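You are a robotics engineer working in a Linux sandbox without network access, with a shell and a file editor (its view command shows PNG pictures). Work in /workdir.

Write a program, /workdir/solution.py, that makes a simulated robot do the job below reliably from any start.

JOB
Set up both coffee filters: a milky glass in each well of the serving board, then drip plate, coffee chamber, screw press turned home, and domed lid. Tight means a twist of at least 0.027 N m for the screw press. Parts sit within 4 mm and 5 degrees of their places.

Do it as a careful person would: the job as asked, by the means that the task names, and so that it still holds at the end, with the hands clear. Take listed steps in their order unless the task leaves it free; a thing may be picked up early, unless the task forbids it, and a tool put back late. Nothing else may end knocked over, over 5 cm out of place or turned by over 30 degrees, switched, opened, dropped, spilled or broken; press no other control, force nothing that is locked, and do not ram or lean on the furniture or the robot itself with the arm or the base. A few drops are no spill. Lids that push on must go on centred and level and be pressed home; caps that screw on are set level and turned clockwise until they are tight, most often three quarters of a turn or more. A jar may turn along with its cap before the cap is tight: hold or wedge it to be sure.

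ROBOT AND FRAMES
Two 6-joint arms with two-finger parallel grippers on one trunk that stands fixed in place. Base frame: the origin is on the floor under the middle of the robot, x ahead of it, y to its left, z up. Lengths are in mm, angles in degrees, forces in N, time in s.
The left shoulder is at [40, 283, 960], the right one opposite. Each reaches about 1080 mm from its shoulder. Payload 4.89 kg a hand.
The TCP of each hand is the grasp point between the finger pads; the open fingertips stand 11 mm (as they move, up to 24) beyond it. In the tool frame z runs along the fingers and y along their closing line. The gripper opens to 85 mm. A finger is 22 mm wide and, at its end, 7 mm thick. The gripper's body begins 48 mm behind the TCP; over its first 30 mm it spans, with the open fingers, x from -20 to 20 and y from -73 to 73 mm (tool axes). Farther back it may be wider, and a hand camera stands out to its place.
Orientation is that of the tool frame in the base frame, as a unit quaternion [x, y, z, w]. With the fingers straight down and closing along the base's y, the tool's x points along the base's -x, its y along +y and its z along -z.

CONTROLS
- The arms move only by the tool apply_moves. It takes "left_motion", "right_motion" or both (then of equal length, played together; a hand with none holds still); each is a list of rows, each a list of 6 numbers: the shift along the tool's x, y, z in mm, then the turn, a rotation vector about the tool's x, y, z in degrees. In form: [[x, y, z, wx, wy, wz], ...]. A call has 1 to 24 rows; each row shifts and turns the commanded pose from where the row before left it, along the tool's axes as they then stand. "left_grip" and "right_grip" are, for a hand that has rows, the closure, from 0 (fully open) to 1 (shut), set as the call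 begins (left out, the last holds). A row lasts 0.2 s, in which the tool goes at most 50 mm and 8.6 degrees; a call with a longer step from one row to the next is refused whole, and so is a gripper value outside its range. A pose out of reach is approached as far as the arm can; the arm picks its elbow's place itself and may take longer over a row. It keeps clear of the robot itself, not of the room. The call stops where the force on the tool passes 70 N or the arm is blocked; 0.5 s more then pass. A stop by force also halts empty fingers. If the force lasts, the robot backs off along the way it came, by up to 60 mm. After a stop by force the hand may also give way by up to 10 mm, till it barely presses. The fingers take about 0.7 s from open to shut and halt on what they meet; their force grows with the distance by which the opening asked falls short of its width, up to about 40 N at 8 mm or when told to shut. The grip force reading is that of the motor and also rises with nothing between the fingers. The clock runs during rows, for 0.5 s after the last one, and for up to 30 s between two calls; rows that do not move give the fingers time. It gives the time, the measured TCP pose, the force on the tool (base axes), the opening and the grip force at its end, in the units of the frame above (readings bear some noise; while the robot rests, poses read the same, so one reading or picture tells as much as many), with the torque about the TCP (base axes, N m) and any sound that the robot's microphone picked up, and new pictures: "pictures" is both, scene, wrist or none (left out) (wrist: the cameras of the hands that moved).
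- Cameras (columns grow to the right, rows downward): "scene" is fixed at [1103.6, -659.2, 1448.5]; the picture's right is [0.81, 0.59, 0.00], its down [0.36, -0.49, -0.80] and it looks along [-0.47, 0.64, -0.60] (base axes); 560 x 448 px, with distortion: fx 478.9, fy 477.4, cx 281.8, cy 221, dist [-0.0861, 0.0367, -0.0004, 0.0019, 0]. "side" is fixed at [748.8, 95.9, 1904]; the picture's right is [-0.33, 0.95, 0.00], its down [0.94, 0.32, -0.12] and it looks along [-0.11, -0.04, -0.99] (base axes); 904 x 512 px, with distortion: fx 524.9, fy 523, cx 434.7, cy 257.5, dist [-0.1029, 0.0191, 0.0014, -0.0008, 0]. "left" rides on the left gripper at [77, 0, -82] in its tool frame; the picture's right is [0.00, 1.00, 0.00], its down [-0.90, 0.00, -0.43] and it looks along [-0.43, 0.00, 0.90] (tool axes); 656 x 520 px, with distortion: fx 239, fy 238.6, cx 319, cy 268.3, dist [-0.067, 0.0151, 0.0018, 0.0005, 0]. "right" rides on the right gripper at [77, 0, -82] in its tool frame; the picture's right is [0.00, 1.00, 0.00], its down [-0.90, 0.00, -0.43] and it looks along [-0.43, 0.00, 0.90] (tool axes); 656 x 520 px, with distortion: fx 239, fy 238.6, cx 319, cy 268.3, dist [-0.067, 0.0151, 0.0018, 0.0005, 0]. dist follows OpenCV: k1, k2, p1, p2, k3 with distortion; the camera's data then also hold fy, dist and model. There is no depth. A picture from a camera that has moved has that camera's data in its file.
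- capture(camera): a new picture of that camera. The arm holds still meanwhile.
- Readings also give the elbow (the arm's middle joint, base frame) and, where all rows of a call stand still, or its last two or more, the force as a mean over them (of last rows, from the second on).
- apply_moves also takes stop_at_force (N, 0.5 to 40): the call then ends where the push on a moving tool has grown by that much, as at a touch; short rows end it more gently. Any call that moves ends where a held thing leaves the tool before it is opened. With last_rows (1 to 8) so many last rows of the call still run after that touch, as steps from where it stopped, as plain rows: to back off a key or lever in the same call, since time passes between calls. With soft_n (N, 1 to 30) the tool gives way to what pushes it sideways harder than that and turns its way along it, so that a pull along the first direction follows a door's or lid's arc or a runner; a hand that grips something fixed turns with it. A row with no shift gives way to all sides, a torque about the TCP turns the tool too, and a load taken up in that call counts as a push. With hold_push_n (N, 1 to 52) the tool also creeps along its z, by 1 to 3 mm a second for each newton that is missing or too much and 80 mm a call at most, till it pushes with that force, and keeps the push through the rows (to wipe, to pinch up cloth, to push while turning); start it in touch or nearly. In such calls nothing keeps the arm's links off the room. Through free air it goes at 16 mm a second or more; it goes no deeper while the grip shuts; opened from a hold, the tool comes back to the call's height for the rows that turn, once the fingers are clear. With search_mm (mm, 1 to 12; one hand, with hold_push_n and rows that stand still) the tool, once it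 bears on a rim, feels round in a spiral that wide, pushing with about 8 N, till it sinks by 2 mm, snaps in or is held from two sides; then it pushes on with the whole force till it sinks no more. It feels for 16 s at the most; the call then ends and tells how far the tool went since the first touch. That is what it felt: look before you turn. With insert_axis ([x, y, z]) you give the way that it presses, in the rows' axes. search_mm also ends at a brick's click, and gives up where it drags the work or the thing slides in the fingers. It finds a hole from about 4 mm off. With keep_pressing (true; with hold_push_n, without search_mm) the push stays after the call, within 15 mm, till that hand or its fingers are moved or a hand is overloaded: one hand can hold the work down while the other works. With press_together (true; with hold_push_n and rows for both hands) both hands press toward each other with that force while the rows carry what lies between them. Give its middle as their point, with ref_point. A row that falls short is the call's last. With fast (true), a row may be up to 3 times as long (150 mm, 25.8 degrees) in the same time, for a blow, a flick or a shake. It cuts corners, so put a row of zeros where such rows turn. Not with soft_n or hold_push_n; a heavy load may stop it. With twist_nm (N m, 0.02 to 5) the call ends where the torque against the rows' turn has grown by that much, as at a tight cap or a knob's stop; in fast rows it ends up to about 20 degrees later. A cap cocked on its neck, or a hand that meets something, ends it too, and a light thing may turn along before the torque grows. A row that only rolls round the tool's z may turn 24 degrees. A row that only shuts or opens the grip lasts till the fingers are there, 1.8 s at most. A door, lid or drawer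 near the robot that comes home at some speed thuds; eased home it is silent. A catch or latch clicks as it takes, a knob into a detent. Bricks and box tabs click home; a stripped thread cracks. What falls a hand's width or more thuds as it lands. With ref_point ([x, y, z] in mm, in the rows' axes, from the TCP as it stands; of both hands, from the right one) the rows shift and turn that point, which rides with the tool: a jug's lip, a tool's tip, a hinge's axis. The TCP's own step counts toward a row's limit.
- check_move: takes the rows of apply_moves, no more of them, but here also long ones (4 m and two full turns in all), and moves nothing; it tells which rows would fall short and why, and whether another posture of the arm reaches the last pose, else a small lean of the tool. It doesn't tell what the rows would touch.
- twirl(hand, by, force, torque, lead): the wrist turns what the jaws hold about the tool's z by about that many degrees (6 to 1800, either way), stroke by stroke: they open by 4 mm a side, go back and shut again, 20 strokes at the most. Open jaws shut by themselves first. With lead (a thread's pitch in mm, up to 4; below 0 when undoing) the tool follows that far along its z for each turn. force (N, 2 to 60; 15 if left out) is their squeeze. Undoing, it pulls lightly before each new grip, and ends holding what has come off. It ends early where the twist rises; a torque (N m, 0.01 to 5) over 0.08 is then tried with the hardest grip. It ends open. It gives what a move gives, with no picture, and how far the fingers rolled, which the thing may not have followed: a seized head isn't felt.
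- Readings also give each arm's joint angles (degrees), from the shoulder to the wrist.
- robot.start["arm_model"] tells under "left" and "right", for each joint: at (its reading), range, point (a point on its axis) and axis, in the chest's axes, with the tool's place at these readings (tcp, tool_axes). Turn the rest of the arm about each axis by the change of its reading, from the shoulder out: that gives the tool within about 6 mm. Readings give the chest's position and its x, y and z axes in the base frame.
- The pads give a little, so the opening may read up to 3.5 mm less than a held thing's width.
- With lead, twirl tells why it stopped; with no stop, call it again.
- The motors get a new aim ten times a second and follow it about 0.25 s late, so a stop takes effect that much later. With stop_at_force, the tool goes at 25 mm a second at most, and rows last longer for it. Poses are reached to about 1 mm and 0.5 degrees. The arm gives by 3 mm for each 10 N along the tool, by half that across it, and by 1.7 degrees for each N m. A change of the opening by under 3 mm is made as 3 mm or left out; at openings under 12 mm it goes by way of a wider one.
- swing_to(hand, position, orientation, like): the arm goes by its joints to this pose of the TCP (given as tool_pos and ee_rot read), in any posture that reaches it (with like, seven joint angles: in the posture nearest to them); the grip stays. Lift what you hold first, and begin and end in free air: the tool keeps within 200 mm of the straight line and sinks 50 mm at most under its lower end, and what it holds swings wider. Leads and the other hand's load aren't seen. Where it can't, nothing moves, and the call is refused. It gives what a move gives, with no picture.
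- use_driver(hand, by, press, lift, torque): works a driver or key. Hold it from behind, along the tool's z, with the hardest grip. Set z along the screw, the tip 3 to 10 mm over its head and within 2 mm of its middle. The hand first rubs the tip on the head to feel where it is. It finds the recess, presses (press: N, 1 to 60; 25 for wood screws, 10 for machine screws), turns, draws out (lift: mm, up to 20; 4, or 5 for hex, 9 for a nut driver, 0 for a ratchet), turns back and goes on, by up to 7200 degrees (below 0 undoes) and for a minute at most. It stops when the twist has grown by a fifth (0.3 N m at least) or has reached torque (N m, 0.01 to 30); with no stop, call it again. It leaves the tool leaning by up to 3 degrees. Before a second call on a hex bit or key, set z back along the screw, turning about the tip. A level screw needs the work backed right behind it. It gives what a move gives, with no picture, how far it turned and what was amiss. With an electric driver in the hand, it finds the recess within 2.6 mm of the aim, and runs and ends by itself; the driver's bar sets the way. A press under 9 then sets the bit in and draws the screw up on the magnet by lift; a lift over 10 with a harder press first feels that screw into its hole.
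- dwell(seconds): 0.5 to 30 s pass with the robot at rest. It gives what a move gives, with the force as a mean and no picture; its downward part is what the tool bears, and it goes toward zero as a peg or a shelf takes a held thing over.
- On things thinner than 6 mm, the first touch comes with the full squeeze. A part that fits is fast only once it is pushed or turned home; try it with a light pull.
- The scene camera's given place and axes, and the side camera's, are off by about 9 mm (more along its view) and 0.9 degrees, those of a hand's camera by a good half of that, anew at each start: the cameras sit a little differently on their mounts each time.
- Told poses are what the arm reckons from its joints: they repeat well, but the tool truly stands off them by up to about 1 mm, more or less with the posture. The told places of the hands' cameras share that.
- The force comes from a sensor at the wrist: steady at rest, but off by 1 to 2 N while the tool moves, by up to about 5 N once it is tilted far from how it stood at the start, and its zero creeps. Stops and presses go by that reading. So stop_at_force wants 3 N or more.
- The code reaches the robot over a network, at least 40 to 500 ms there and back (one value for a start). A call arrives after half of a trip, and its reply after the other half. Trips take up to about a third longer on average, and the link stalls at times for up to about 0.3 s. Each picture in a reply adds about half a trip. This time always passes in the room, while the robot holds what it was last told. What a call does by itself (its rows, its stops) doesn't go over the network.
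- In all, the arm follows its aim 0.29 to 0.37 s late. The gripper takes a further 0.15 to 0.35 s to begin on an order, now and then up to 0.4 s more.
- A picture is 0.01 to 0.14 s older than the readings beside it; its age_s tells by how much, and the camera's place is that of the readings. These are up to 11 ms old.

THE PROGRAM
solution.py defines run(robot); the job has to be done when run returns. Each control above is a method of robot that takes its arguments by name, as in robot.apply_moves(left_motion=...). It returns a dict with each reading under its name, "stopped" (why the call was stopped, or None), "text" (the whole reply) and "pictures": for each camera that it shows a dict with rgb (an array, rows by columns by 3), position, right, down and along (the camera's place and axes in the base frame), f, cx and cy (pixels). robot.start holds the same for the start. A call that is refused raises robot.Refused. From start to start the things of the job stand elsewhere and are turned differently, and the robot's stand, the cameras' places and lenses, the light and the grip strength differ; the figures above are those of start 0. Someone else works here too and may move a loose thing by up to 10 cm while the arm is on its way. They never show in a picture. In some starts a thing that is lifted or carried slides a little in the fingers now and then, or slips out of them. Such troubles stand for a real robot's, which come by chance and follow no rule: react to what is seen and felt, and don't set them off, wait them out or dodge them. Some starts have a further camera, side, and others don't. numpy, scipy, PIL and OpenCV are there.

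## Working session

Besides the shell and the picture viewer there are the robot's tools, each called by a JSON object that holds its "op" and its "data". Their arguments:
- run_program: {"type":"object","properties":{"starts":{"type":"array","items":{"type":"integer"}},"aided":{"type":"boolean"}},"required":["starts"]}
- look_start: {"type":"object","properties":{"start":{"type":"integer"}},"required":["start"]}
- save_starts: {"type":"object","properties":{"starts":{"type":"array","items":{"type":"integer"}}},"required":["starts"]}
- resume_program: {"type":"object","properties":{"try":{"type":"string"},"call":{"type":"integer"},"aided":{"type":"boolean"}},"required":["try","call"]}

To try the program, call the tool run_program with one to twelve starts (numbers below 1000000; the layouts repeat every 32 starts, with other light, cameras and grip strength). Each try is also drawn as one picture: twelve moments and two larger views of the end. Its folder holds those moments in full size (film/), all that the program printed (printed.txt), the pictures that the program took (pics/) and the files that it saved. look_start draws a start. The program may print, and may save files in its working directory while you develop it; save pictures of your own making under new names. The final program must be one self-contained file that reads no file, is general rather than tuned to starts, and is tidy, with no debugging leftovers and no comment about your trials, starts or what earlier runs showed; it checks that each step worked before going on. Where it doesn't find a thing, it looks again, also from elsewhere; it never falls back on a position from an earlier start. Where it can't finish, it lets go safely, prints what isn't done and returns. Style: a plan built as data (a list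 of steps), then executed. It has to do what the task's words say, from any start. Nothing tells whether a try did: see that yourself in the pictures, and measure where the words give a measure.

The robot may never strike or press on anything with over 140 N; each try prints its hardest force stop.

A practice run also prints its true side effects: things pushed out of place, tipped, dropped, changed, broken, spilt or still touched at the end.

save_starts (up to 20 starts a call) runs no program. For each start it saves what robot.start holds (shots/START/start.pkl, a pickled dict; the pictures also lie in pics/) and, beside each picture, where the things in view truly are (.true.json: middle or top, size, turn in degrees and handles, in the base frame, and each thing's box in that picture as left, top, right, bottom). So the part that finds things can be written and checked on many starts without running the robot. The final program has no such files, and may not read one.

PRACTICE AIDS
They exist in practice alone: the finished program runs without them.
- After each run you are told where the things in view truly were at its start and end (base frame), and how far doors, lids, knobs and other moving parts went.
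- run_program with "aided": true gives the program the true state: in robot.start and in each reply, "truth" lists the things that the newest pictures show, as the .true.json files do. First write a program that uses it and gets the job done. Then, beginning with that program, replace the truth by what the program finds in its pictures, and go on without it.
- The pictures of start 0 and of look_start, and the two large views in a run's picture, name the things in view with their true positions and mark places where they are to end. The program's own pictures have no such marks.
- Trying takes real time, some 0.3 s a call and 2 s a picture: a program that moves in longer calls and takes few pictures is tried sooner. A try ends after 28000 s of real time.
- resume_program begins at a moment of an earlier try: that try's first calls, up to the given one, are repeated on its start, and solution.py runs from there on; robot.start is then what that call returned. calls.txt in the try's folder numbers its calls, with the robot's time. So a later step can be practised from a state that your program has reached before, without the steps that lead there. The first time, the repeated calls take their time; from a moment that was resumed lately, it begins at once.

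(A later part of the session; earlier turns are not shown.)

View /workdir/v/c0.png

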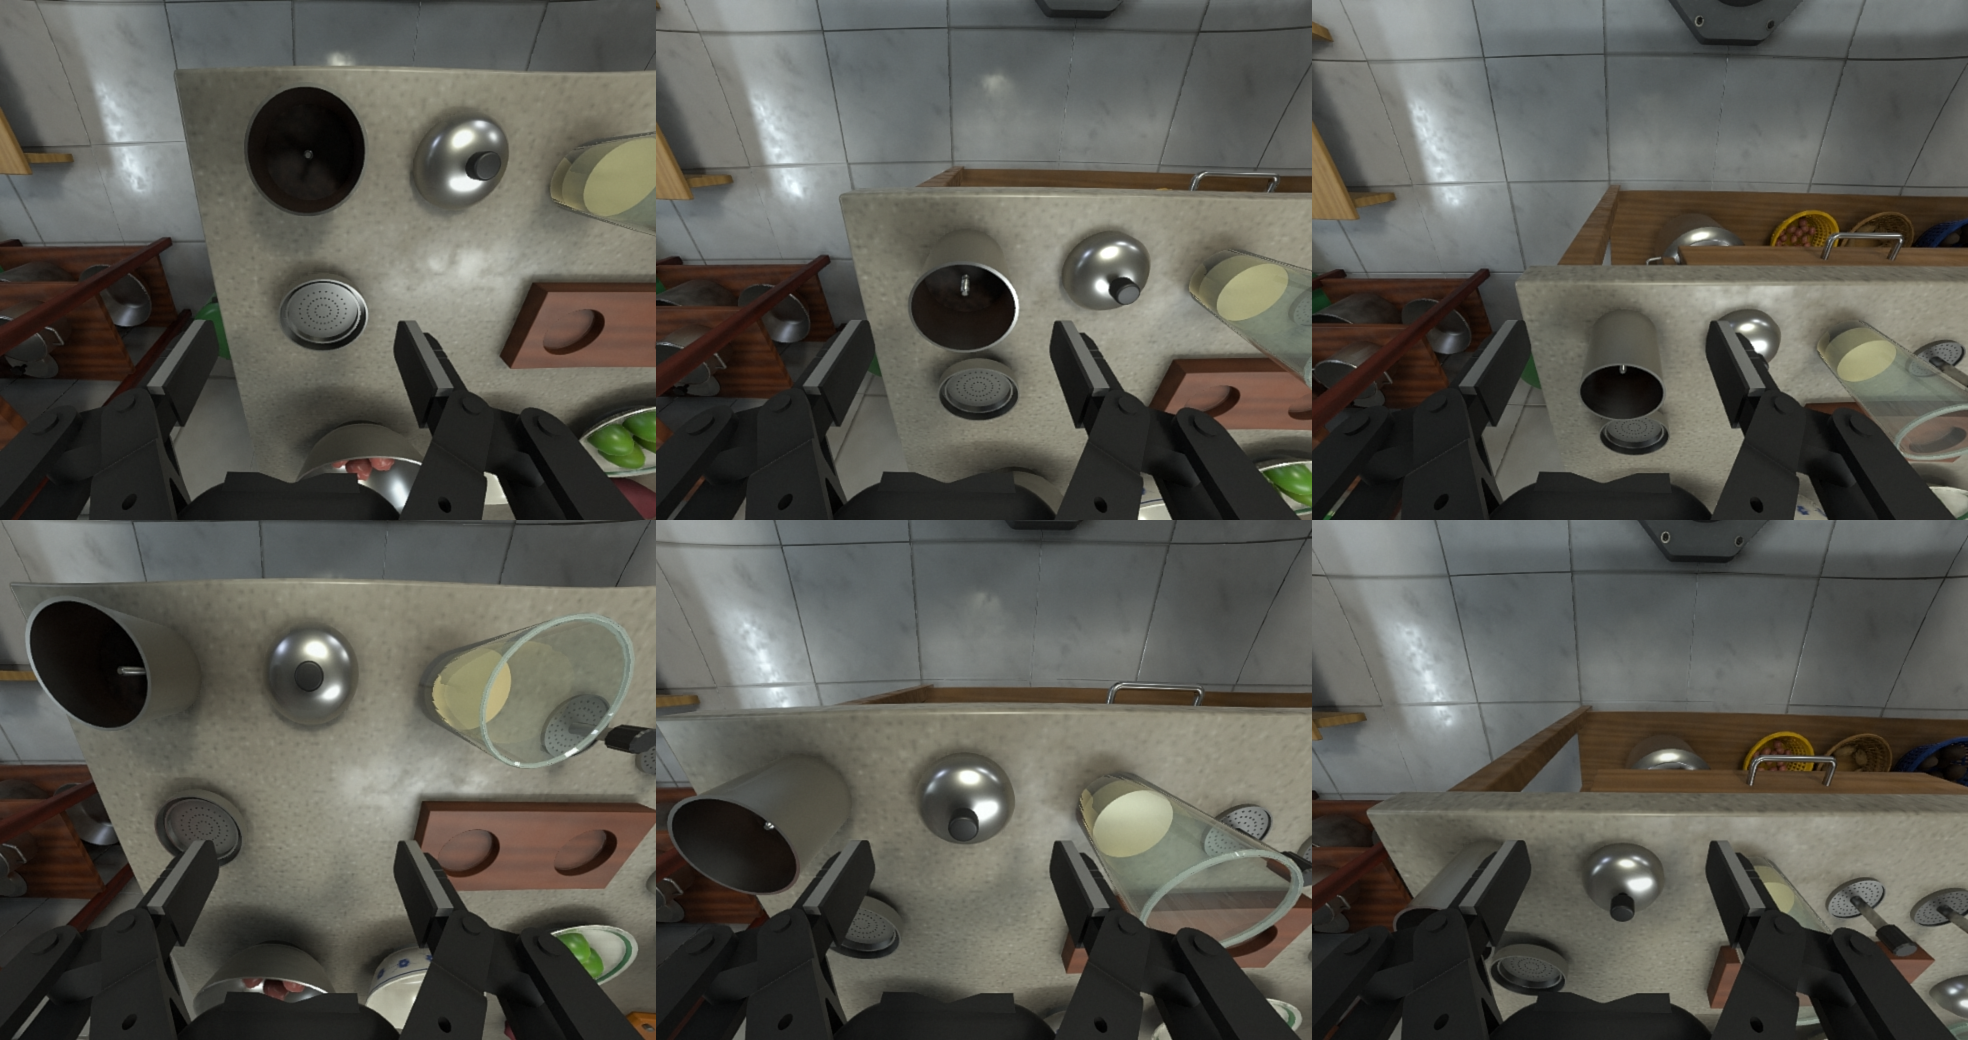

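View /workdir/v/c1.png

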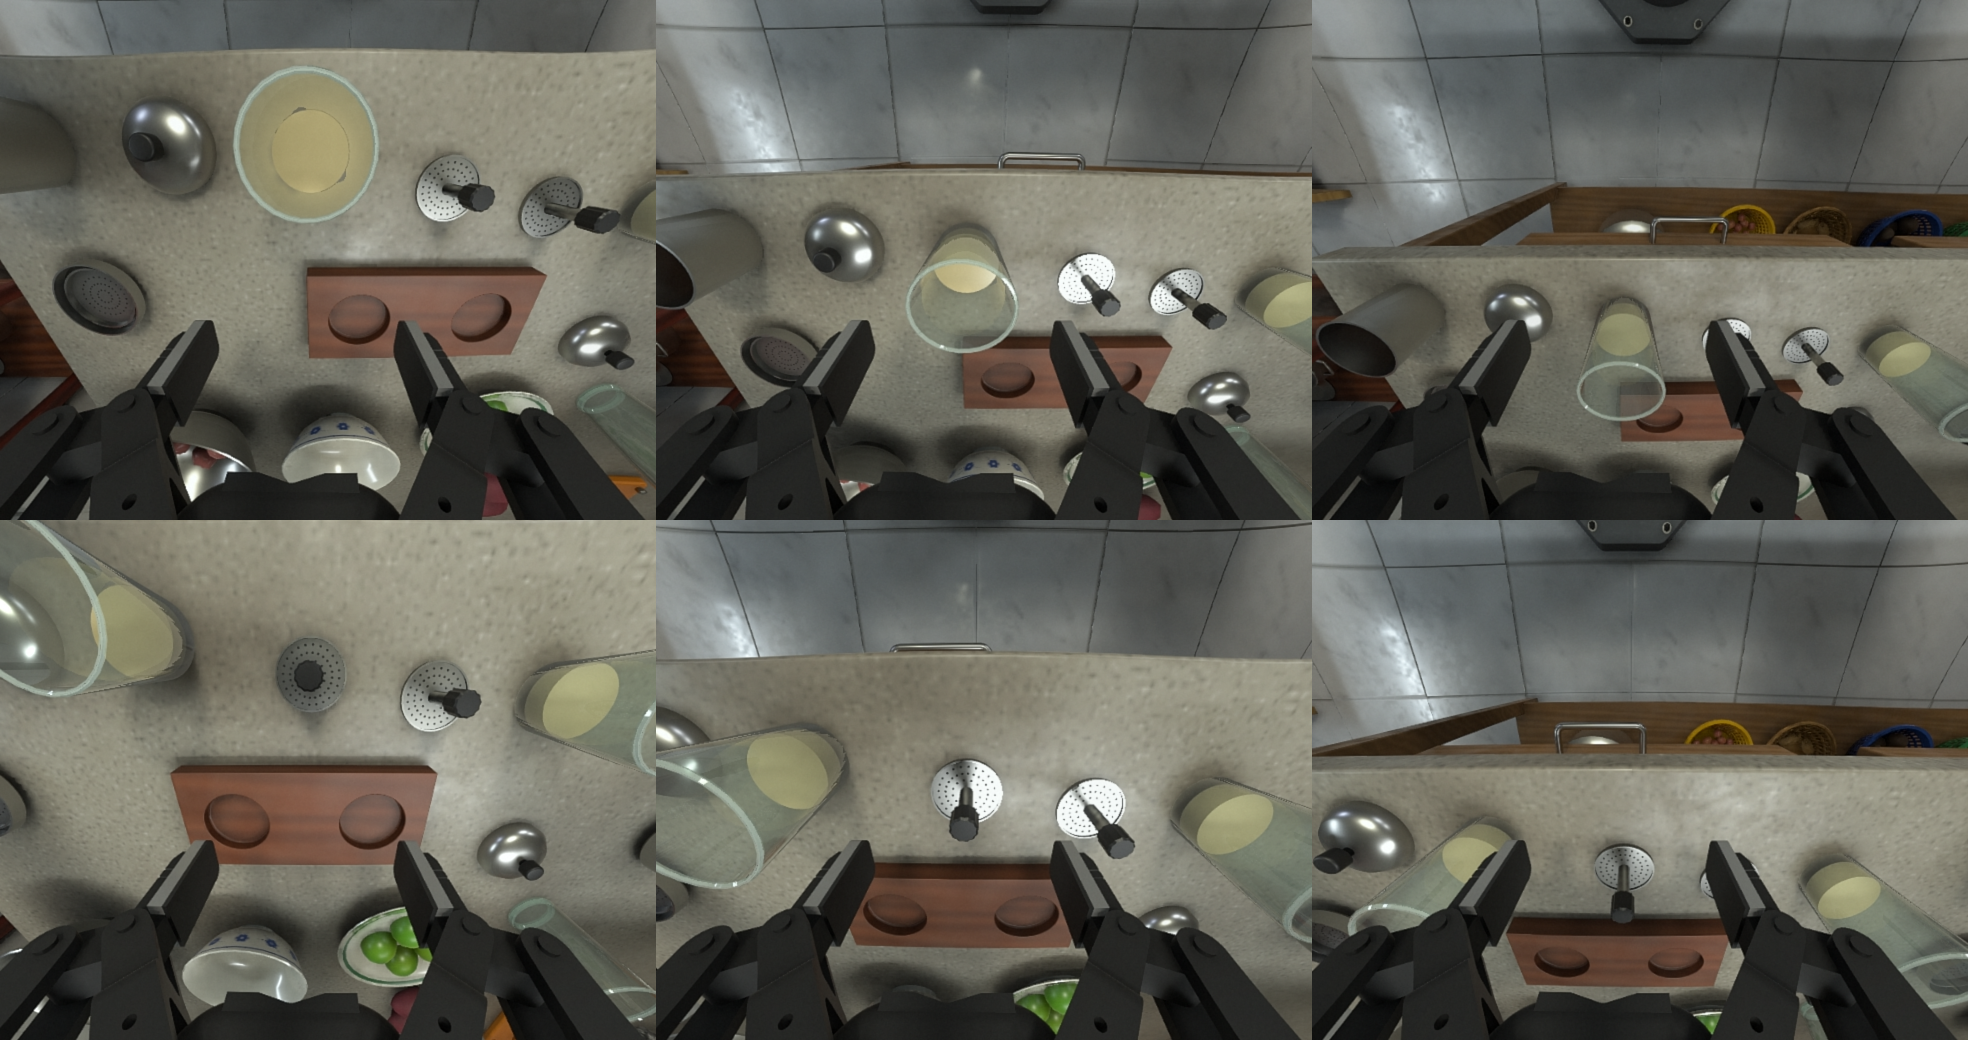

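View /workdir/v/c2.png

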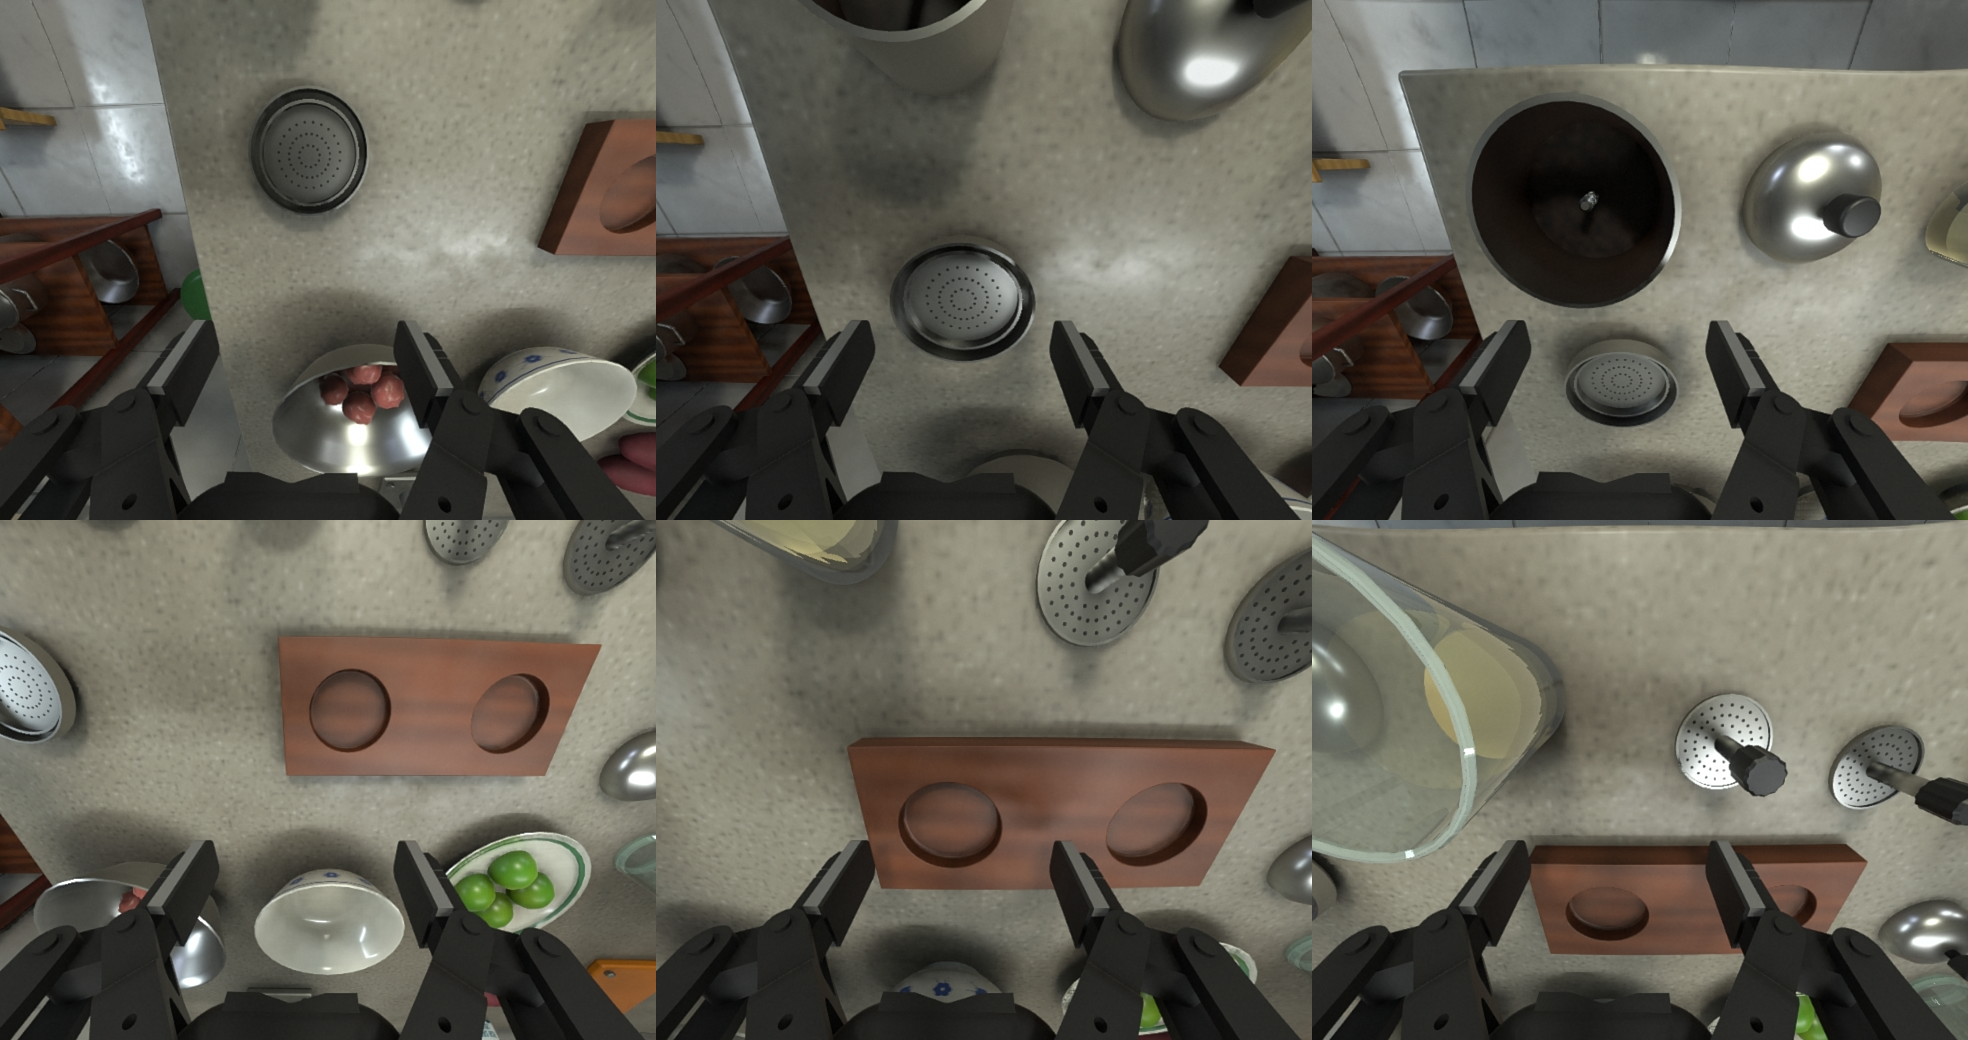

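```bash
cd /workdir && cat > dev/lib0.py <<'E'
import numpy as np, pickle, json
from scipy.spatial.transform import Rotation as Rot
DOWN=np.diag([-1.,1,-1])
def Rz(a): return Rot.from_euler('z',a,degrees=True).as_matrix()
def Ry(a): return Rot.from_euler('y',a,degrees=True).as_matrix()
def Rx(a): return Rot.from_euler('x',a,degrees=True).as_matrix()
def att(yaw,tilt=0): return Rz(yaw)@Ry(-tilt)@DOWN
class Bot:
    def __init__(s,robot):
        s.r=robot; s.last=robot.start; s.log=[]; s.cmd={}
    def pose(s,h):
        return np.array(s.last[h+'_tool_pos'],float), Rot.from_quat(s.last[h+'_ee_rot']).as_matrix()
    def rows(s,h,p1,R1,step=45,rstep=8):
        p0,R0=s.cmd.get(h) or s.pose(h); p1=np.array(p1,float)
        w=Rot.from_matrix(R0.T@R1).as_rotvec()
        n=int(max(1,np.ceil(np.linalg.norm(p1-p0)/step),np.ceil(np.degrees(np.linalg.norm(w))/rstep)))
        out=[];R=R0
        for i in range(n):
            out.append([float(x) for x in list(R.T@(p1-p0)/n)+list(np.degrees(w)/n)])
            R=R@Rot.from_rotvec(w/n).as_matrix()
        return out
    def do(s,name,**k):
        s.last=getattr(s.r,name)(**k); return s.last
    def go(s,h,p,R=None,step=45,rstep=8,grip=None,say=True,**k):
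        if R is None: R=(s.cmd.get(h) or s.pose(h))[1]
        rows=s.rows(h,p,R,step,rstep)
        while rows:
            a={h+'_motion':rows[:24]}; rows=rows[24:]
            if grip is not None: a[h+'_grip']=grip
            kk=dict(k)
            if rows: kk.pop('pictures',None)
            s.do('apply_moves',**a,**kk)
            if s.last['stopped']: break
        s.cmd[h]=None if s.last['stopped'] else (np.array(p,float),R)
        if say: s.say(h,'go %s'%np.round(p,1))
        return s.last
    def grip(s,h,g,n=1,**k):
        s.do('apply_moves',**{h+'_motion':[[0]*6]*n,h+'_grip':g},**k); s.say(h,'grip %.3f'%g); return s.last
    def say(s,h,t=''):
        l=s.last
        print(t,'| t',l['t'],'p',l[h+'_tool_pos'],'q',l[h+'_ee_rot'],'F',l[h+'_contact_force'],'T',l[h+'_ft_torque'],'w',l[h+'_grip_width'],'gf',l[h+'_grip_force'],'stop',l['stopped'],{k:v for k,v in l.items() if 'sound' in k or 'heard' in k} or '')
    def snap(s,h,tag=''):
        r=s.r.capture(camera=h)
        s.log.append(dict(tag=tag,hand=h,pic=r['pictures'][h],last={k:v for k,v in s.last.items() if k!='pictures'},truth=r.get('truth')))
        return r
    def truth(s,name,near=None,cam='side'):
        T=[t for t in s.r.capture(camera=cam)['truth'] if t['name']==name]
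        if near is not None: T=sorted(T,key=lambda t:np.hypot(t['centre'][0]-near[0],t['centre'][1]-near[1]))[:1]
        print('   TRUTH',[{k:v for k,v in t.items() if k not in('size',)} for t in T])
        return T
    def save(s,n='log.pkl'):
        pickle.dump(s.log,open(n,'wb'))
E
cat > dev/e2.py <<'E'
def run(robot):
    b=Bot(robot)
    h='right'
    b.go(h,[620,-200,1050],DOWN)
    for i in range(3):
        b.do('dwell',seconds=0.5); b.say(h,'dwell'); p=b.snap(h,'noise')['pictures'][h]; print(p['position'],p['along'],p['right'])
    for i in range(4):
        b.grip(h,0); p=b.snap(h,'noise')['pictures'][h]; print(p['position'],p['along'],p['right'])
    for g in (0.2,0.4,0.6,0.8,1.0,0):
        b.grip(h,g); b.snap(h,'fingers')
    Rl=np.array([[-1,0,0],[0,0,-1],[0,-1,0.]]).T
    Rl[:,1]=np.cross(Rl[:,2],Rl[:,0])
    b.grip('left',1)
    print(b.do('swing_to',hand='left',position=[690,120,1050],orientation=[float(x) for x in Rot.from_matrix(Rl).as_quat()])['text'])
    b.cmd['left']=None
    T={'ch':(704,-320,848),'lid':(709,-213,843),'gl':(715,-110,870),'pr':(740,-4,852),'pl':(834,-310,817)}
    try:
      for n,(x,y,z) in T.items():
        b.go(h,[x,y,930],DOWN,grip=0.6 if n in('lid','pr') else 0)
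        b.go(h,[x,y,z],step=25,stop_at_force=8)
        b.snap(h,n+'_pre')
        b.grip(h,1)
        b.snap(h,n+'_grip')
        b.go(h,[x,y,950],step=25)
        b.snap(h,n+'_lift')
        zz=1050+(z-800)/2
        b.go(h,[600,-20,zz],att(0))
        b.go('left',[690,30,1050],Rl)
        b.snap('left',n+'_side')
        b.go('left',[690,10,985],Rl)
        b.snap('left',n+'_under')
        b.go('left',[690,120,1050],Rl)
        b.go(h,[x,y,950],DOWN)
        b.go(h,[x,y,z+10],DOWN)
        b.go(h,[x,y,z-5],DOWN,step=3,stop_at_force=4)
        b.grip(h,0.6 if n in('lid','pr') else 0)
        b.go(h,[x,y,930],DOWN)
    finally:
      b.save()
E
cat dev/lib0.py dev/e2.py > solution.py
```

```text
(no output)
```

{"op": "run_program", "data": {"starts": [0], "aided": true}}

```text
start 0: the program ran to its end; ended at 154 s after 119 calls; force stops 0; side effects: none; picture: runs/004_start0/film.png
truly, at the start (base frame, mm): milky glass middle [752.0, 178.0, 842.0], turned -2.0 degrees; drip plate middle [885.0, 375.0, 809.0], turned 99.0 degrees; coffee chamber middle [722.0, 335.0, 830.0], turned -16.0 degrees; domed lid middle [899.0, 199.0, 818.0], turned 177.0 degrees; milky glass middle [715.0, -110.0, 842.0], turned -57.0 degrees; drip plate middle [834.0, -310.0, 809.0], turned 38.0 degrees; coffee chamber middle [704.0, -320.0, 830.0], turned -93.0 degrees; domed lid middle [709.0, -213.0, 818.0], turned 77.0 degrees; screw press middle [740.0, -4.0, 823.0], turned 11.0 degrees; screw press middle [753.0, 88.0, 823.0], turned 11.0 degrees; serving board middle [855.0, -10.0, 809.0], turned -90.0 degrees
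truly, at the end (base frame, mm): milky glass middle [752.0, 178.0, 842.0], turned -2.0 degrees; drip plate middle [885.0, 375.0, 809.0], turned 99.0 degrees; coffee chamber middle [722.0, 335.0, 830.0], turned -16.0 degrees; domed lid middle [899.0, 199.0, 818.0], turned 177.0 degrees; milky glass middle [714.0, -139.0, 842.0], turned -45.0 degrees; drip plate middle [834.0, -310.0, 809.0], turned 37.0 degrees; coffee chamber middle [704.0, -320.0, 830.0], turned -93.0 degrees; domed lid middle [709.0, -213.0, 818.0], turned 76.0 degrees; screw press middle [740.0, -4.0, 823.0], turned 11.0 degrees; screw press middle [753.0, 88.0, 823.0], turned 11.0 degrees; pork piece middle [1022.0, -260.0, 824.0], turned -90.0 degrees; pork piece middle [1050.0, -289.0, 824.0], turned 0.0 degrees; pork bowl middle [1050.0, -260.0, 833.0], turned -90.0 degrees; pork piece middle [1049.0, -234.0, 825.0], turned 180.0 degrees; pork piece middle [1078.0, -260.0, 824.0], turned 90.0 degrees; serving board middle [855.0, -10.0, 809.0], turned -90.0 degrees
truly, parts that move: utensil drawer slides from 0 (shut) to 315 (open) mm: 0 at the start, 0 to 0 on the way, 0 at the end
s was asked; the commanded pose now lies on the row's line, as far along as the tool got 
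grip 0.600 | t 124.9 p [739.5, -4.0, 852.1] q [0.001, 1.0, -0.002, 0.002] F [-0.2, 0.7, 0.4] T [-0.08, -0.03, 0.0] w 34.3 gf 0.1 stop None 
go [740  -4 930] | t 126.1 p [740.8, -3.9, 929.1] q [-0.004, 1.0, 0.002, -0.002] F [0.4, 0.4, -0.2] T [-0.04, 0.04, 0.01] w 34.3 gf 0.1 stop None 
go [ 834 -310  930] | t 128.5 p [835.7, -309.9, 928.9] q [-0.002, 1.0, 0.003, -0.002] F [0.3, 0.4, 0.4] T [-0.05, 0.04, 0.0] w 85.1 gf 0.0 stop None 
go [ 834 -310  817] | t 133.8 p [836.3, -309.1, 816.3] q [-0.002, 1.0, 0.003, -0.001] F [0.4, 0.1, 0.4] T [-0.02, 0.06, 0.01] w 85.1 gf 0.1 stop None 
grip 1.000 | t 136.1 p [836.4, -309.1, 816.8] q [-0.002, 1.0, 0.001, -0.001] F [0.1, 0.1, 2.9] T [-0.08, 0.02, 0.02] w 78.1 gf 39.4 stop None 
go [ 834 -310  950] | t 138.4 p [836.0, -309.7, 949.6] q [-0.002, 1.0, 0.002, -0.001] F [-0.2, 0.4, -0.8] T [-0.05, -0.06, -0.01] w 78.1 gf 39.8 stop None 
go [ 600.   -20.  1058.5] | t 141.3 p [600.9, -20.1, 1058.5] q [-0.002, 1.0, 0.002, -0.001] F [0.0, 0.5, -0.3] T [-0.02, 0.0, 0.02] w 78.1 gf 39.7 stop None 
go [ 690   30 1050] | t 142.4 p [689.8, 31.0, 1050.2] q [0.001, 0.707, -0.707, -0.001] F [-3.6, 0.3, -3.7] T [-0.39, 0.04, 0.51] w 0.0 gf 31.7 stop None 
go [690  10 985] | t 144.1 p [689.9, 10.8, 985.2] q [0.0, -0.706, 0.708, 0.0] F [-3.7, 0.1, -2.8] T [-0.27, 0.03, 0.5] w 0.0 gf 32.0 stop None 
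go [ 690  120 1050] | t 145.7 p [689.7, 120.7, 1050.3] q [-0.001, 0.707, -0.707, 0.0] F [-3.6, -0.9, -2.4] T [-0.22, 0.03, 0.5] w 0.0 gf 32.3 stop None 
go [ 834 -310  950] | t 148.3 p [836.3, -309.4, 949.9] q [-0.002, 1.0, 0.003, -0.001] F [-0.1, 0.4, 0.4] T [-0.02, -0.04, -0.01] w 78.1 gf 39.9 stop None 
go [ 834 -310  827] | t 149.7 p [836.2, -309.1, 826.3] q [-0.002, 1.0, 0.002, 0.0] F [-0.2, 0.7, 0.1] T [-0.06, -0.01, 0.0] w 78.1 gf 39.9 stop None 
go [ 834 -310  812] | t 151.5 p [835.9, -309.6, 816.7] q [-0.002, 1.0, 0.002, -0.001] F [-0.2, 0.7, 0.5] T [-0.08, -0.01, 0.01] w 78.1 gf 39.5 stop stopped in row 5 (right hand): the force on the tool changed by as much as was asked; the commanded pose now lies on the row's line, as far along as the tool got 
grip 0.000 | t 152.9 p [835.9, -309.6, 816.7] q [-0.002, 1.0, 0.002, -0.001] F [0.1, 0.9, 0.5] T [-0.12, 0.02, 0.01] w 85.1 gf 0.0 stop None 
go [ 834 -310  930] | t 154.2 p [834.0, -309.7, 929.4] q [-0.001, 1.0, -0.001, -0.002] F [-0.3, 0.5, -0.4] T [-0.06, -0.04, -0.01] w 85.1 gf 0.1 stop None
```

```bash
cd /workdir; d=$(ls -d runs/* | tail -1); echo $d; cut -c1-230 $d/printed.txt | grep -v "^go \[ 690" | head -120
```

```text
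runs/004_start0
go [ 620 -200 1050] | t 1.6 p [619.6, -200.1, 1049.5] q [0.0, 1.0, -0.002, 0.0] F [-0.1, -0.4, 0.5] T [0.07, -0.01, 0.01] w 85.1 gf 0.1 stop None 
dwell | t 2.8 p [619.7, -200.6, 1049.8] q [0.0, 1.0, 0.0, 0.0] F [-0.1, -0.1, 0.6] T [0.02, 0.0, -0.01] w 85.1 gf 0.1 stop None 
[ 543.7 -200.3 1130.8] [ 4.296e-01 -8.000e-04 -9.030e-01] [ 1.1e-03  1.0e+00 -5.0e-04]
dwell | t 4.3 p [619.7, -200.6, 1049.8] q [0.0, 1.0, 0.0, 0.0] F [0.1, -0.2, 0.3] T [0.03, 0.02, -0.01] w 85.1 gf 0.1 stop None 
[ 543.7 -200.3 1130.8] [ 4.295e-01 -8.000e-04 -9.030e-01] [ 1.1e-03  1.0e+00 -5.0e-04]
dwell | t 5.8 p [619.7, -200.6, 1049.8] q [0.0, 1.0, 0.0, 0.0] F [0.0, -0.3, 0.4] T [0.05, 0.0, -0.01] w 85.1 gf 0.0 stop None 
[ 543.7 -200.3 1130.8] [ 4.295e-01 -8.000e-04 -9.030e-01] [ 1.1e-03  1.0e+00 -5.0e-04]
grip 0.000 | t 7.2 p [619.7, -200.6, 1049.8] q [0.0, 1.0, 0.0, 0.0] F [0.2, -0.2, 0.4] T [0.04, 0.04, 0.0] w 85.1 gf 0.0 stop None 
[ 543.7 -200.3 1130.8] [ 4.295e-01 -8.000e-04 -9.030e-01] [ 1.1e-03  1.0e+00 -5.0e-04]
grip 0.000 | t 8.6 p [619.7, -200.6, 1049.8] q [0.0, 1.0, 0.0, 0.0] F [0.3, -0.1, 0.4] T [0.02, 0.05, 0.0] w 85.1 gf 0.1 stop None 
[ 543.7 -200.3 1130.8] [ 4.295e-01 -8.000e-04 -9.030e-01] [ 1.1e-03  1.0e+00 -5.0e-04]
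grip 0.000 | t 9.9 p [619.7, -200.6, 1049.8] q [0.0, 1.0, 0.0, 0.0] F [-0.1, -0.3, 0.3] T [0.05, -0.01, -0.01] w 85.1 gf 0.0 stop None 
[ 543.7 -200.3 1130.8] [ 4.295e-01 -8.000e-04 -9.030e-01] [ 1.1e-03  1.0e+00 -5.0e-04]
grip 0.000 | t 11.1 p [619.7, -200.6, 1049.8] q [0.0, 1.0, 0.0, 0.0] F [0.0, 0.0, 0.5] T [0.01, 0.01, 0.0] w 85.1 gf 0.1 stop None 
[ 543.7 -200.3 1130.8] [ 4.295e-01 -8.000e-04 -9.030e-01] [ 1.1e-03  1.0e+00 -5.0e-04]
grip 0.200 | t 12.8 p [619.7, -200.6, 1049.8] q [0.0, 1.0, 0.0, 0.0] F [-0.1, 0.0, 0.5] T [0.0, 0.0, -0.01] w 68.4 gf 0.1 stop None 
grip 0.400 | t 14.6 p [619.7, -200.6, 1049.8] q [0.0, 1.0, 0.0, 0.0] F [0.1, -0.1, 0.5] T [0.01, 0.02, 0.0] w 51.3 gf 0.0 stop None 
grip 0.600 | t 16.3 p [619.7, -200.6, 1049.8] q [0.0, 1.0, 0.0, 0.0] F [0.0, -0.1, 0.3] T [0.01, 0.01, 0.0] w 34.1 gf 0.1 stop None 
grip 0.800 | t 18.0 p [619.7, -200.6, 1049.8] q [0.0, 1.0, 0.0, 0.0] F [0.2, -0.3, 0.4] T [0.05, 0.03, -0.01] w 17.2 gf 0.1 stop None 
grip 1.000 | t 19.7 p [619.7, -200.6, 1049.8] q [0.0, 1.0, 0.0, 0.0] F [0.1, -0.2, 0.5] T [0.05, 0.02, -0.01] w 0.0 gf 29.9 stop None 
grip 0.000 | t 21.9 p [619.7, -200.6, 1049.8] q [0.0, 1.0, 0.0, 0.0] F [0.4, -0.1, 0.4] T [0.01, 0.07, -0.01] w 85.1 gf 0.0 stop None 
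grip 1.000 | t 24.0 p [581.1, 207.4, 1056.6] q [0.0, 1.0, 0.0, 0.0] F [-0.3, 0.4, 0.2] T [-0.06, -0.05, 0.01] w 0.0 gf 31.6 stop None 
t: 26.9
left_tool_pos: [690.0, 119.5, 1050.1]
left_ee_rot: [0.001, 0.708, -0.706, 0.0]
left_contact_force: [-3.4, -0.3, -2.6]
left_ft_torque: [-0.25, 0.03, 0.46]
left_grip_width: 0.0
left_grip_force: 32.1
left_joint angles: [-6.9, 36.8, 0.0, 75.6, 23.3, 7.0, -89.2]
left_elbow: [314.0, 443.9, 1300.0]
right_tool_pos: [619.8, -200.5, 1049.7]
right_ee_rot: [0.0, 1.0, 0.0, 0.0]
right_contact_force: [0.2, 0.0, 0.2]
right_ft_torque: [0.0, 0.03, -0.01]
right_grip_width: 85.1
right_grip_force: 0.1
right_joint angles: [8.6, 14.0, 0.0, 87.9, 101.9, 90.0, 8.6]
right_elbow: [160.1, -398.0, 1372.0]
chest position: [0.1, -0.2, 959.8]
chest axes: [[1.0, 0.0, 0.0], [0.0, 1.0, 0.0], [0.0, 0.0, 1.0]]
go [ 704 -320  930] | t 28.7 p [703.8, -319.9, 930.5] q [0.0, 1.0, 0.001, -0.001] F [-0.4, 0.3, 0.6] T [-0.03, -0.05, -0.01] w 85.1 gf 0.1 stop None 
go [ 704 -320  848] | t 32.7 p [703.8, -319.9, 848.1] q [0.0, 1.0, 0.0, 0.0] F [-0.2, -0.1, 0.5] T [0.03, -0.04, 0.01] w 85.1 gf 0.0 stop None 
grip 1.000 | t 35.2 p [703.8, -320.0, 848.3] q [0.0, 1.0, 0.0, 0.0] F [-0.1, -0.3, 0.4] T [0.05, -0.03, 0.0] w 60.5 gf 39.1 stop None 
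go [ 704 -320  950] | t 37.3 p [703.8, -320.0, 949.9] q [0.0, 1.0, 0.0, 0.0] F [0.4, 0.1, -0.8] T [-0.01, 0.04, -0.01] w 60.5 gf 40.0 stop None 
go [ 600.  -20. 1074.] | t 40.0 p [599.7, -19.8, 1074.0] q [0.0, 1.0, 0.0, 0.0] F [0.1, 0.0, -0.7] T [0.03, 0.02, -0.01] w 60.5 gf 39.6 stop None 
go [690  10 985] | t 42.8 p [689.9, 10.3, 985.3] q [-0.001, -0.707, 0.708, 0.0] F [-3.5, 0.2, -2.3] T [-0.21, 0.03, 0.47] w 0.0 gf 31.9 stop None 
go [ 704 -320  950] | t 46.8 p [703.9, -320.8, 949.5] q [0.0, 1.0, 0.0, 0.0] F [-0.1, 0.2, -0.1] T [-0.02, 0.01, 0.0] w 60.5 gf 39.2 stop None 
go [ 704 -320  858] | t 48.1 p [704.2, -320.4, 857.3] q [0.0, 1.0, 0.0, 0.001] F [0.1, 0.5, -0.5] T [-0.07, 0.01, 0.02] w 60.5 gf 39.4 stop None 
go [ 704 -320  843] | t 50.0 p [704.1, -320.2, 848.3] q [0.0, 1.0, 0.0, 0.0] F [0.2, 0.1, -0.1] T [0.0, -0.01, 0.01] w 60.5 gf 39.2 stop stopped in row 5 (right hand): the force on the tool changed by as much as was asked; the com
grip 0.000 | t 51.4 p [704.1, -320.2, 848.3] q [0.0, 1.0, 0.0, 0.0] F [0.0, -0.2, 0.1] T [0.03, -0.01, 0.01] w 85.1 gf 0.1 stop None 
go [ 704 -320  930] | t 52.5 p [703.9, -320.3, 929.6] q [0.001, 1.0, 0.0, 0.001] F [-0.1, 0.5, -0.3] T [-0.06, -0.01, -0.02] w 85.1 gf 0.1 stop None 
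go [ 709 -213  930] | t 53.9 p [708.3, -212.7, 930.2] q [0.0, 1.0, -0.001, -0.001] F [-0.1, -0.1, -0.1] T [0.04, -0.02, 0.0] w 33.7 gf 0.1 stop None 
go [ 709 -213  843] | t 58.2 p [708.9, -212.8, 842.5] q [0.0, 1.0, 0.0, -0.001] F [-0.2, -0.4, 0.8] T [0.06, -0.03, 0.0] w 33.7 gf 0.1 stop None 
grip 1.000 | t 59.9 p [709.2, -212.8, 845.3] q [0.0, 1.0, 0.0, 0.001] F [-0.7, -0.2, 6.5] T [0.1, 0.11, 0.02] w 16.5 gf 39.8 stop None 
go [ 709 -213  950] | t 62.0 p [708.6, -212.8, 949.8] q [0.0, 1.0, 0.0, -0.001] F [-0.2, -0.2, -0.3] T [0.05, -0.03, 0.01] w 16.5 gf 39.7 stop None 
go [ 600.   -20.  1071.5] | t 65.1 p [600.6, -20.5, 1070.9] q [0.0, 1.0, 0.0, 0.0] F [-0.3, -0.4, -0.1] T [0.07, -0.06, -0.01] w 16.5 gf 40.1 stop None 
go [690  10 985] | t 67.8 p [689.3, 9.9, 985.3] q [-0.001, -0.707, 0.708, 0.0] F [-4.1, -0.4, -2.3] T [-0.21, 0.04, 0.55] w 0.0 gf 31.9 stop None 
go [ 709 -213  950] | t 72.3 p [708.3, -212.2, 950.2] q [0.0, 1.0, 0.0, 0.0] F [0.1, 0.0, -0.5] T [0.02, 0.02, 0.01] w 16.5 gf 39.8 stop None 
go [ 709 -213  853] | t 74.5 p [709.3, -213.0, 853.1] q [0.0, 1.0, 0.0, 0.0] F [0.2, 0.1, 0.1] T [0.0, 0.03, 0.01] w 16.5 gf 40.3 stop None 
go [ 709 -213  838] | t 76.1 p [709.1, -213.1, 845.3] q [0.0, 1.0, 0.0, 0.0] F [0.2, 0.1, 0.8] T [0.02, 0.03, 0.02] w 16.5 gf 40.1 stop stopped in row 5 (right hand): the force on the tool changed by as much as was asked; the comm
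grip 0.600 | t 77.7 p [709.1, -213.1, 845.3] q [0.0, 1.0, 0.0, 0.0] F [0.0, 0.2, 0.3] T [0.0, 0.0, 0.02] w 34.1 gf 0.0 stop None 
go [ 709 -213  930] | t 79.0 p [708.9, -213.0, 929.7] q [0.0, 1.0, 0.0, 0.0] F [0.5, 0.0, -0.7] T [0.01, 0.06, 0.02] w 34.1 gf 0.0 stop None 
go [ 715 -110  930] | t 81.0 p [714.7, -109.7, 930.3] q [0.0, 1.0, 0.001, -0.001] F [-0.2, 0.3, 0.0] T [-0.04, -0.04, 0.0] w 85.1 gf 0.1 stop None 
go [ 715 -110  870] | t 84.1 p [714.7, -109.3, 870.5] q [0.001, 1.0, 0.001, -0.001] F [-0.1, 0.7, 0.6] T [-0.03, 0.03, 0.01] w 85.1 gf 0.0 stop None 
grip 1.000 | t 86.4 p [715.1, -110.6, 872.2] q [0.001, 1.0, -0.004, -0.001] F [-0.4, -0.8, 3.6] T [-0.32, 0.13, -0.02] w 5.3 gf 38.0 stop None 
go [ 715 -110  950] | t 88.3 p [714.4, -110.4, 950.4] q [0.001, 1.0, 0.001, -0.001] F [0.3, 0.2, -1.7] T [0.05, 0.04, 0.0] w 5.3 gf 37.5 stop None 
go [ 600.  -20. 1085.] | t 90.3 p [599.7, -19.8, 1085.1] q [0.001, 1.0, 0.001, -0.001] F [0.3, 0.3, -1.5] T [0.03, 0.03, 0.0] w 5.3 gf 37.5 stop None 
go [690  10 985] | t 93.0 p [689.3, 10.7, 985.8] q [-0.001, -0.707, 0.708, 0.0] F [-3.7, -0.2, -2.4] T [-0.23, 0.03, 0.51] w 0.0 gf 32.8 stop None 
go [ 715 -110  950] | t 96.4 p [715.1, -109.7, 950.0] q [0.001, 1.0, 0.002, 0.0] F [-0.5, -0.1, -1.1] T [0.07, -0.06, 0.0] w 5.3 gf 37.9 stop None 
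go [ 715 -110  880] | t 97.8 p [714.7, -110.3, 879.9] q [0.001, 1.0, 0.002, -0.001] F [0.3, 0.1, -1.6] T [0.04, 0.05, -0.01] w 5.3 gf 37.5 stop None 
go [ 715 -110  865] | t 99.3 p [714.5, -110.1, 873.6] q [0.001, 1.0, 0.001, -0.001] F [0.0, 0.5, -0.2] T [0.0, -0.02, -0.01] w 5.3 gf 37.4 stop stopped in row 4 (right hand): the force on the tool changed by as much as was asked; 
grip 0.000 | t 101.1 p [714.5, -110.1, 873.6] q [0.001, 1.0, 0.001, -0.001] F [-0.3, 0.6, 0.5] T [-0.06, -0.04, 0.0] w 85.1 gf 0.0 stop None 
go [ 715 -110  930] | t 102.2 p [715.1, -109.8, 930.1] q [0.001, 1.0, 0.001, -0.001] F [0.2, -0.2, -0.1] T [0.06, 0.02, 0.0] w 85.1 gf 0.1 stop None 
go [740  -4 930] | t 104.3 p [739.7, -3.5, 929.2] q [0.001, 1.0, -0.002, 0.001] F [-0.4, 0.1, -0.1] T [-0.01, -0.04, 0.0] w 34.3 gf 0.0 stop None 
go [740  -4 852] | t 108.2 p [740.1, -3.6, 852.3] q [0.001, 1.0, -0.002, 0.001] F [-0.1, 0.1, 0.4] T [-0.01, -0.01, 0.0] w 34.3 gf 0.1 stop None 
grip 1.000 | t 110.0 p [740.1, -3.7, 852.0] q [0.001, 1.0, -0.002, 0.001] F [0.1, 0.1, 0.3] T [0.0, 0.03, 0.0] w 16.1 gf 39.7 stop None 
go [740  -4 950] | t 111.9 p [739.9, -3.5, 949.1] q [0.001, 1.0, -0.002, 0.001] F [0.2, 0.0, -0.1] T [0.01, 0.03, -0.02] w 16.1 gf 40.2 stop None 
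go [ 600.  -20. 1076.] | t 114.0 p [598.9, -19.9, 1075.2] q [0.001, 1.0, -0.002, 0.001] F [0.3, -0.1, -0.1] T [0.03, 0.03, 0.01] w 16.1 gf 40.1 stop None 
go [690  10 985] | t 116.8 p [688.8, 10.1, 985.1] q [-0.001, -0.706, 0.708, 0.0] F [-4.0, 0.0, -2.5] T [-0.23, 0.04, 0.53] w 0.0 gf 32.0 stop None 
go [740  -4 950] | t 120.3 p [739.5, -3.3, 950.0] q [0.001, 1.0, -0.002, 0.002] F [0.2, 0.3, -0.3] T [-0.04, 0.03, -0.01] w 16.1 gf 40.3 stop None 
go [740  -4 862] | t 121.4 p [739.9, -3.6, 861.0] q [0.001, 1.0, -0.002, 0.002] F [0.0, 0.1, 0.3] T [0.03, 0.01, 0.0] w 16.1 gf 39.7 stop None 
go [740  -4 847] | t 123.3 p [739.6, -4.0, 852.1] q [0.001, 1.0, -0.002, 0.002] F [0.1, 0.2, 1.1] T [0.0, 0.0, 0.0] w 16.1 gf 40.3 stop stopped in row 5 (right hand): the force on the tool changed by as much as was asked; the comm
grip 0.600 | t 124.9 p [739.5, -4.0, 852.1] q [0.001, 1.0, -0.002, 0.002] F [-0.2, 0.7, 0.4] T [-0.08, -0.03, 0.0] w 34.3 gf 0.1 stop None 
go [740  -4 930] | t 126.1 p [740.8, -3.9, 929.1] q [-0.004, 1.0, 0.002, -0.002] F [0.4, 0.4, -0.2] T [-0.04, 0.04, 0.01] w 34.3 gf 0.1 stop None 
go [ 834 -310  930] | t 128.5 p [835.7, -309.9, 928.9] q [-0.002, 1.0, 0.003, -0.002] F [0.3, 0.4, 0.4] T [-0.05, 0.04, 0.0] w 85.1 gf 0.0 stop None 
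go [ 834 -310  817] | t 133.8 p [836.3, -309.1, 816.3] q [-0.002, 1.0, 0.003, -0.001] F [0.4, 0.1, 0.4] T [-0.02, 0.06, 0.01] w 85.1 gf 0.1 stop None 
grip 1.000 | t 136.1 p [836.4, -309.1, 816.8] q [-0.002, 1.0, 0.001, -0.001] F [0.1, 0.1, 2.9] T [-0.08, 0.02, 0.02] w 78.1 gf 39.4 stop None 
go [ 834 -310  950] | t 138.4 p [836.0, -309.7, 949.6] q [-0.002, 1.0, 0.002, -0.001] F [-0.2, 0.4, -0.8] T [-0.05, -0.06, -0.01] w 78.1 gf 39.8 stop None 
go [ 600.   -20.  1058.5] | t 141.3 p [600.9, -20.1, 1058.5] q [-0.002, 1.0, 0.002, -0.001] F [0.0, 0.5, -0.3] T [-0.02, 0.0, 0.02] w 78.1 gf 39.7 stop None 
go [690  10 985] | t 144.1 p [689.9, 10.8, 985.2] q [0.0, -0.706, 0.708, 0.0] F [-3.7, 0.1, -2.8] T [-0.27, 0.03, 0.5] w 0.0 gf 32.0 stop None 
go [ 834 -310  950] | t 148.3 p [836.3, -309.4, 949.9] q [-0.002, 1.0, 0.003, -0.001] F [-0.1, 0.4, 0.4] T [-0.02, -0.04, -0.01] w 78.1 gf 39.9 stop None 
go [ 834 -310  827] | t 149.7 p [836.2, -309.1, 826.3] q [-0.002, 1.0, 0.002, 0.0] F [-0.2, 0.7, 0.1] T [-0.06, -0.01, 0.0] w 78.1 gf 39.9 stop None 
go [ 834 -310  812] | t 151.5 p [835.9, -309.6, 816.7] q [-0.002, 1.0, 0.002, -0.001] F [-0.2, 0.7, 0.5] T [-0.08, -0.01, 0.01] w 78.1 gf 39.5 stop stopped in row 5 (right hand): the force on the tool changed by as much as was ask
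grip 0.000 | t 152.9 p [835.9, -309.6, 816.7] q [-0.002, 1.0, 0.002, -0.001] F [0.1, 0.9, 0.5] T [-0.12, 0.02, 0.01] w 85.1 gf 0.0 stop None 
go [ 834 -310  930] | t 154.2 p [834.0, -309.7, 929.4] q [-0.001, 1.0, -0.001, -0.002] F [-0.3, 0.5, -0.4] T [-0.06, -0.04, -0.01] w 85.1 gf 0.1 stop None 
```

```bash
cd /workdir; cat > dev/mont.py <<'E'
import cv2,numpy as np
def mont(ims,n,out,scale=1,labels=None):
    ims=[np.ascontiguousarray(i if i.ndim==3 else np.dstack([i]*3)).astype(np.uint8) for i in ims]
    if scale!=1: ims=[cv2.resize(i,None,fx=scale,fy=scale,interpolation=cv2.INTER_CUBIC if scale>1 else cv2.INTER_AREA) for i in ims]
    if labels:
        for i,l in zip(ims,labels): cv2.putText(i,str(l),(3,14),0,0.45,(255,255,0),1)
    H=max(i.shape[0] for i in ims);W=max(i.shape[1] for i in ims)
    ims=[np.pad(i,((0,H-i.shape[0]),(0,W-i.shape[1]),(0,0))) for i in ims]
    while len(ims)%n: ims.append(np.zeros_like(ims[0]))
    cv2.imwrite(out,np.vstack([np.hstack(ims[k:k+n]) for k in range(0,len(ims),n)])[...,::-1])
E
python3 -c "
import pickle,sys;sys.path.insert(0,'dev')
from mont import *
L=pickle.load(open('runs/004_start0/log.pkl','rb'))
S=[l for l in L if l['tag'].endswith('side')]+[l for l in L if l['tag'].endswith('under')]
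mont([l['pic']['rgb'][(60 if 1 else 0):420,130:520] for l in S],5,'v/a.png',1,[l['tag'] for l in S])
S=[l for l in L if l['tag'].endswith('pre')]+[l for l in L if l['tag'].endswith('lift')]
mont([l['pic']['rgb'][100:500,110:500] for l in S],5,'v/b.png',1,[l['tag'] for l in S])
"
```

```text
(no output)
```

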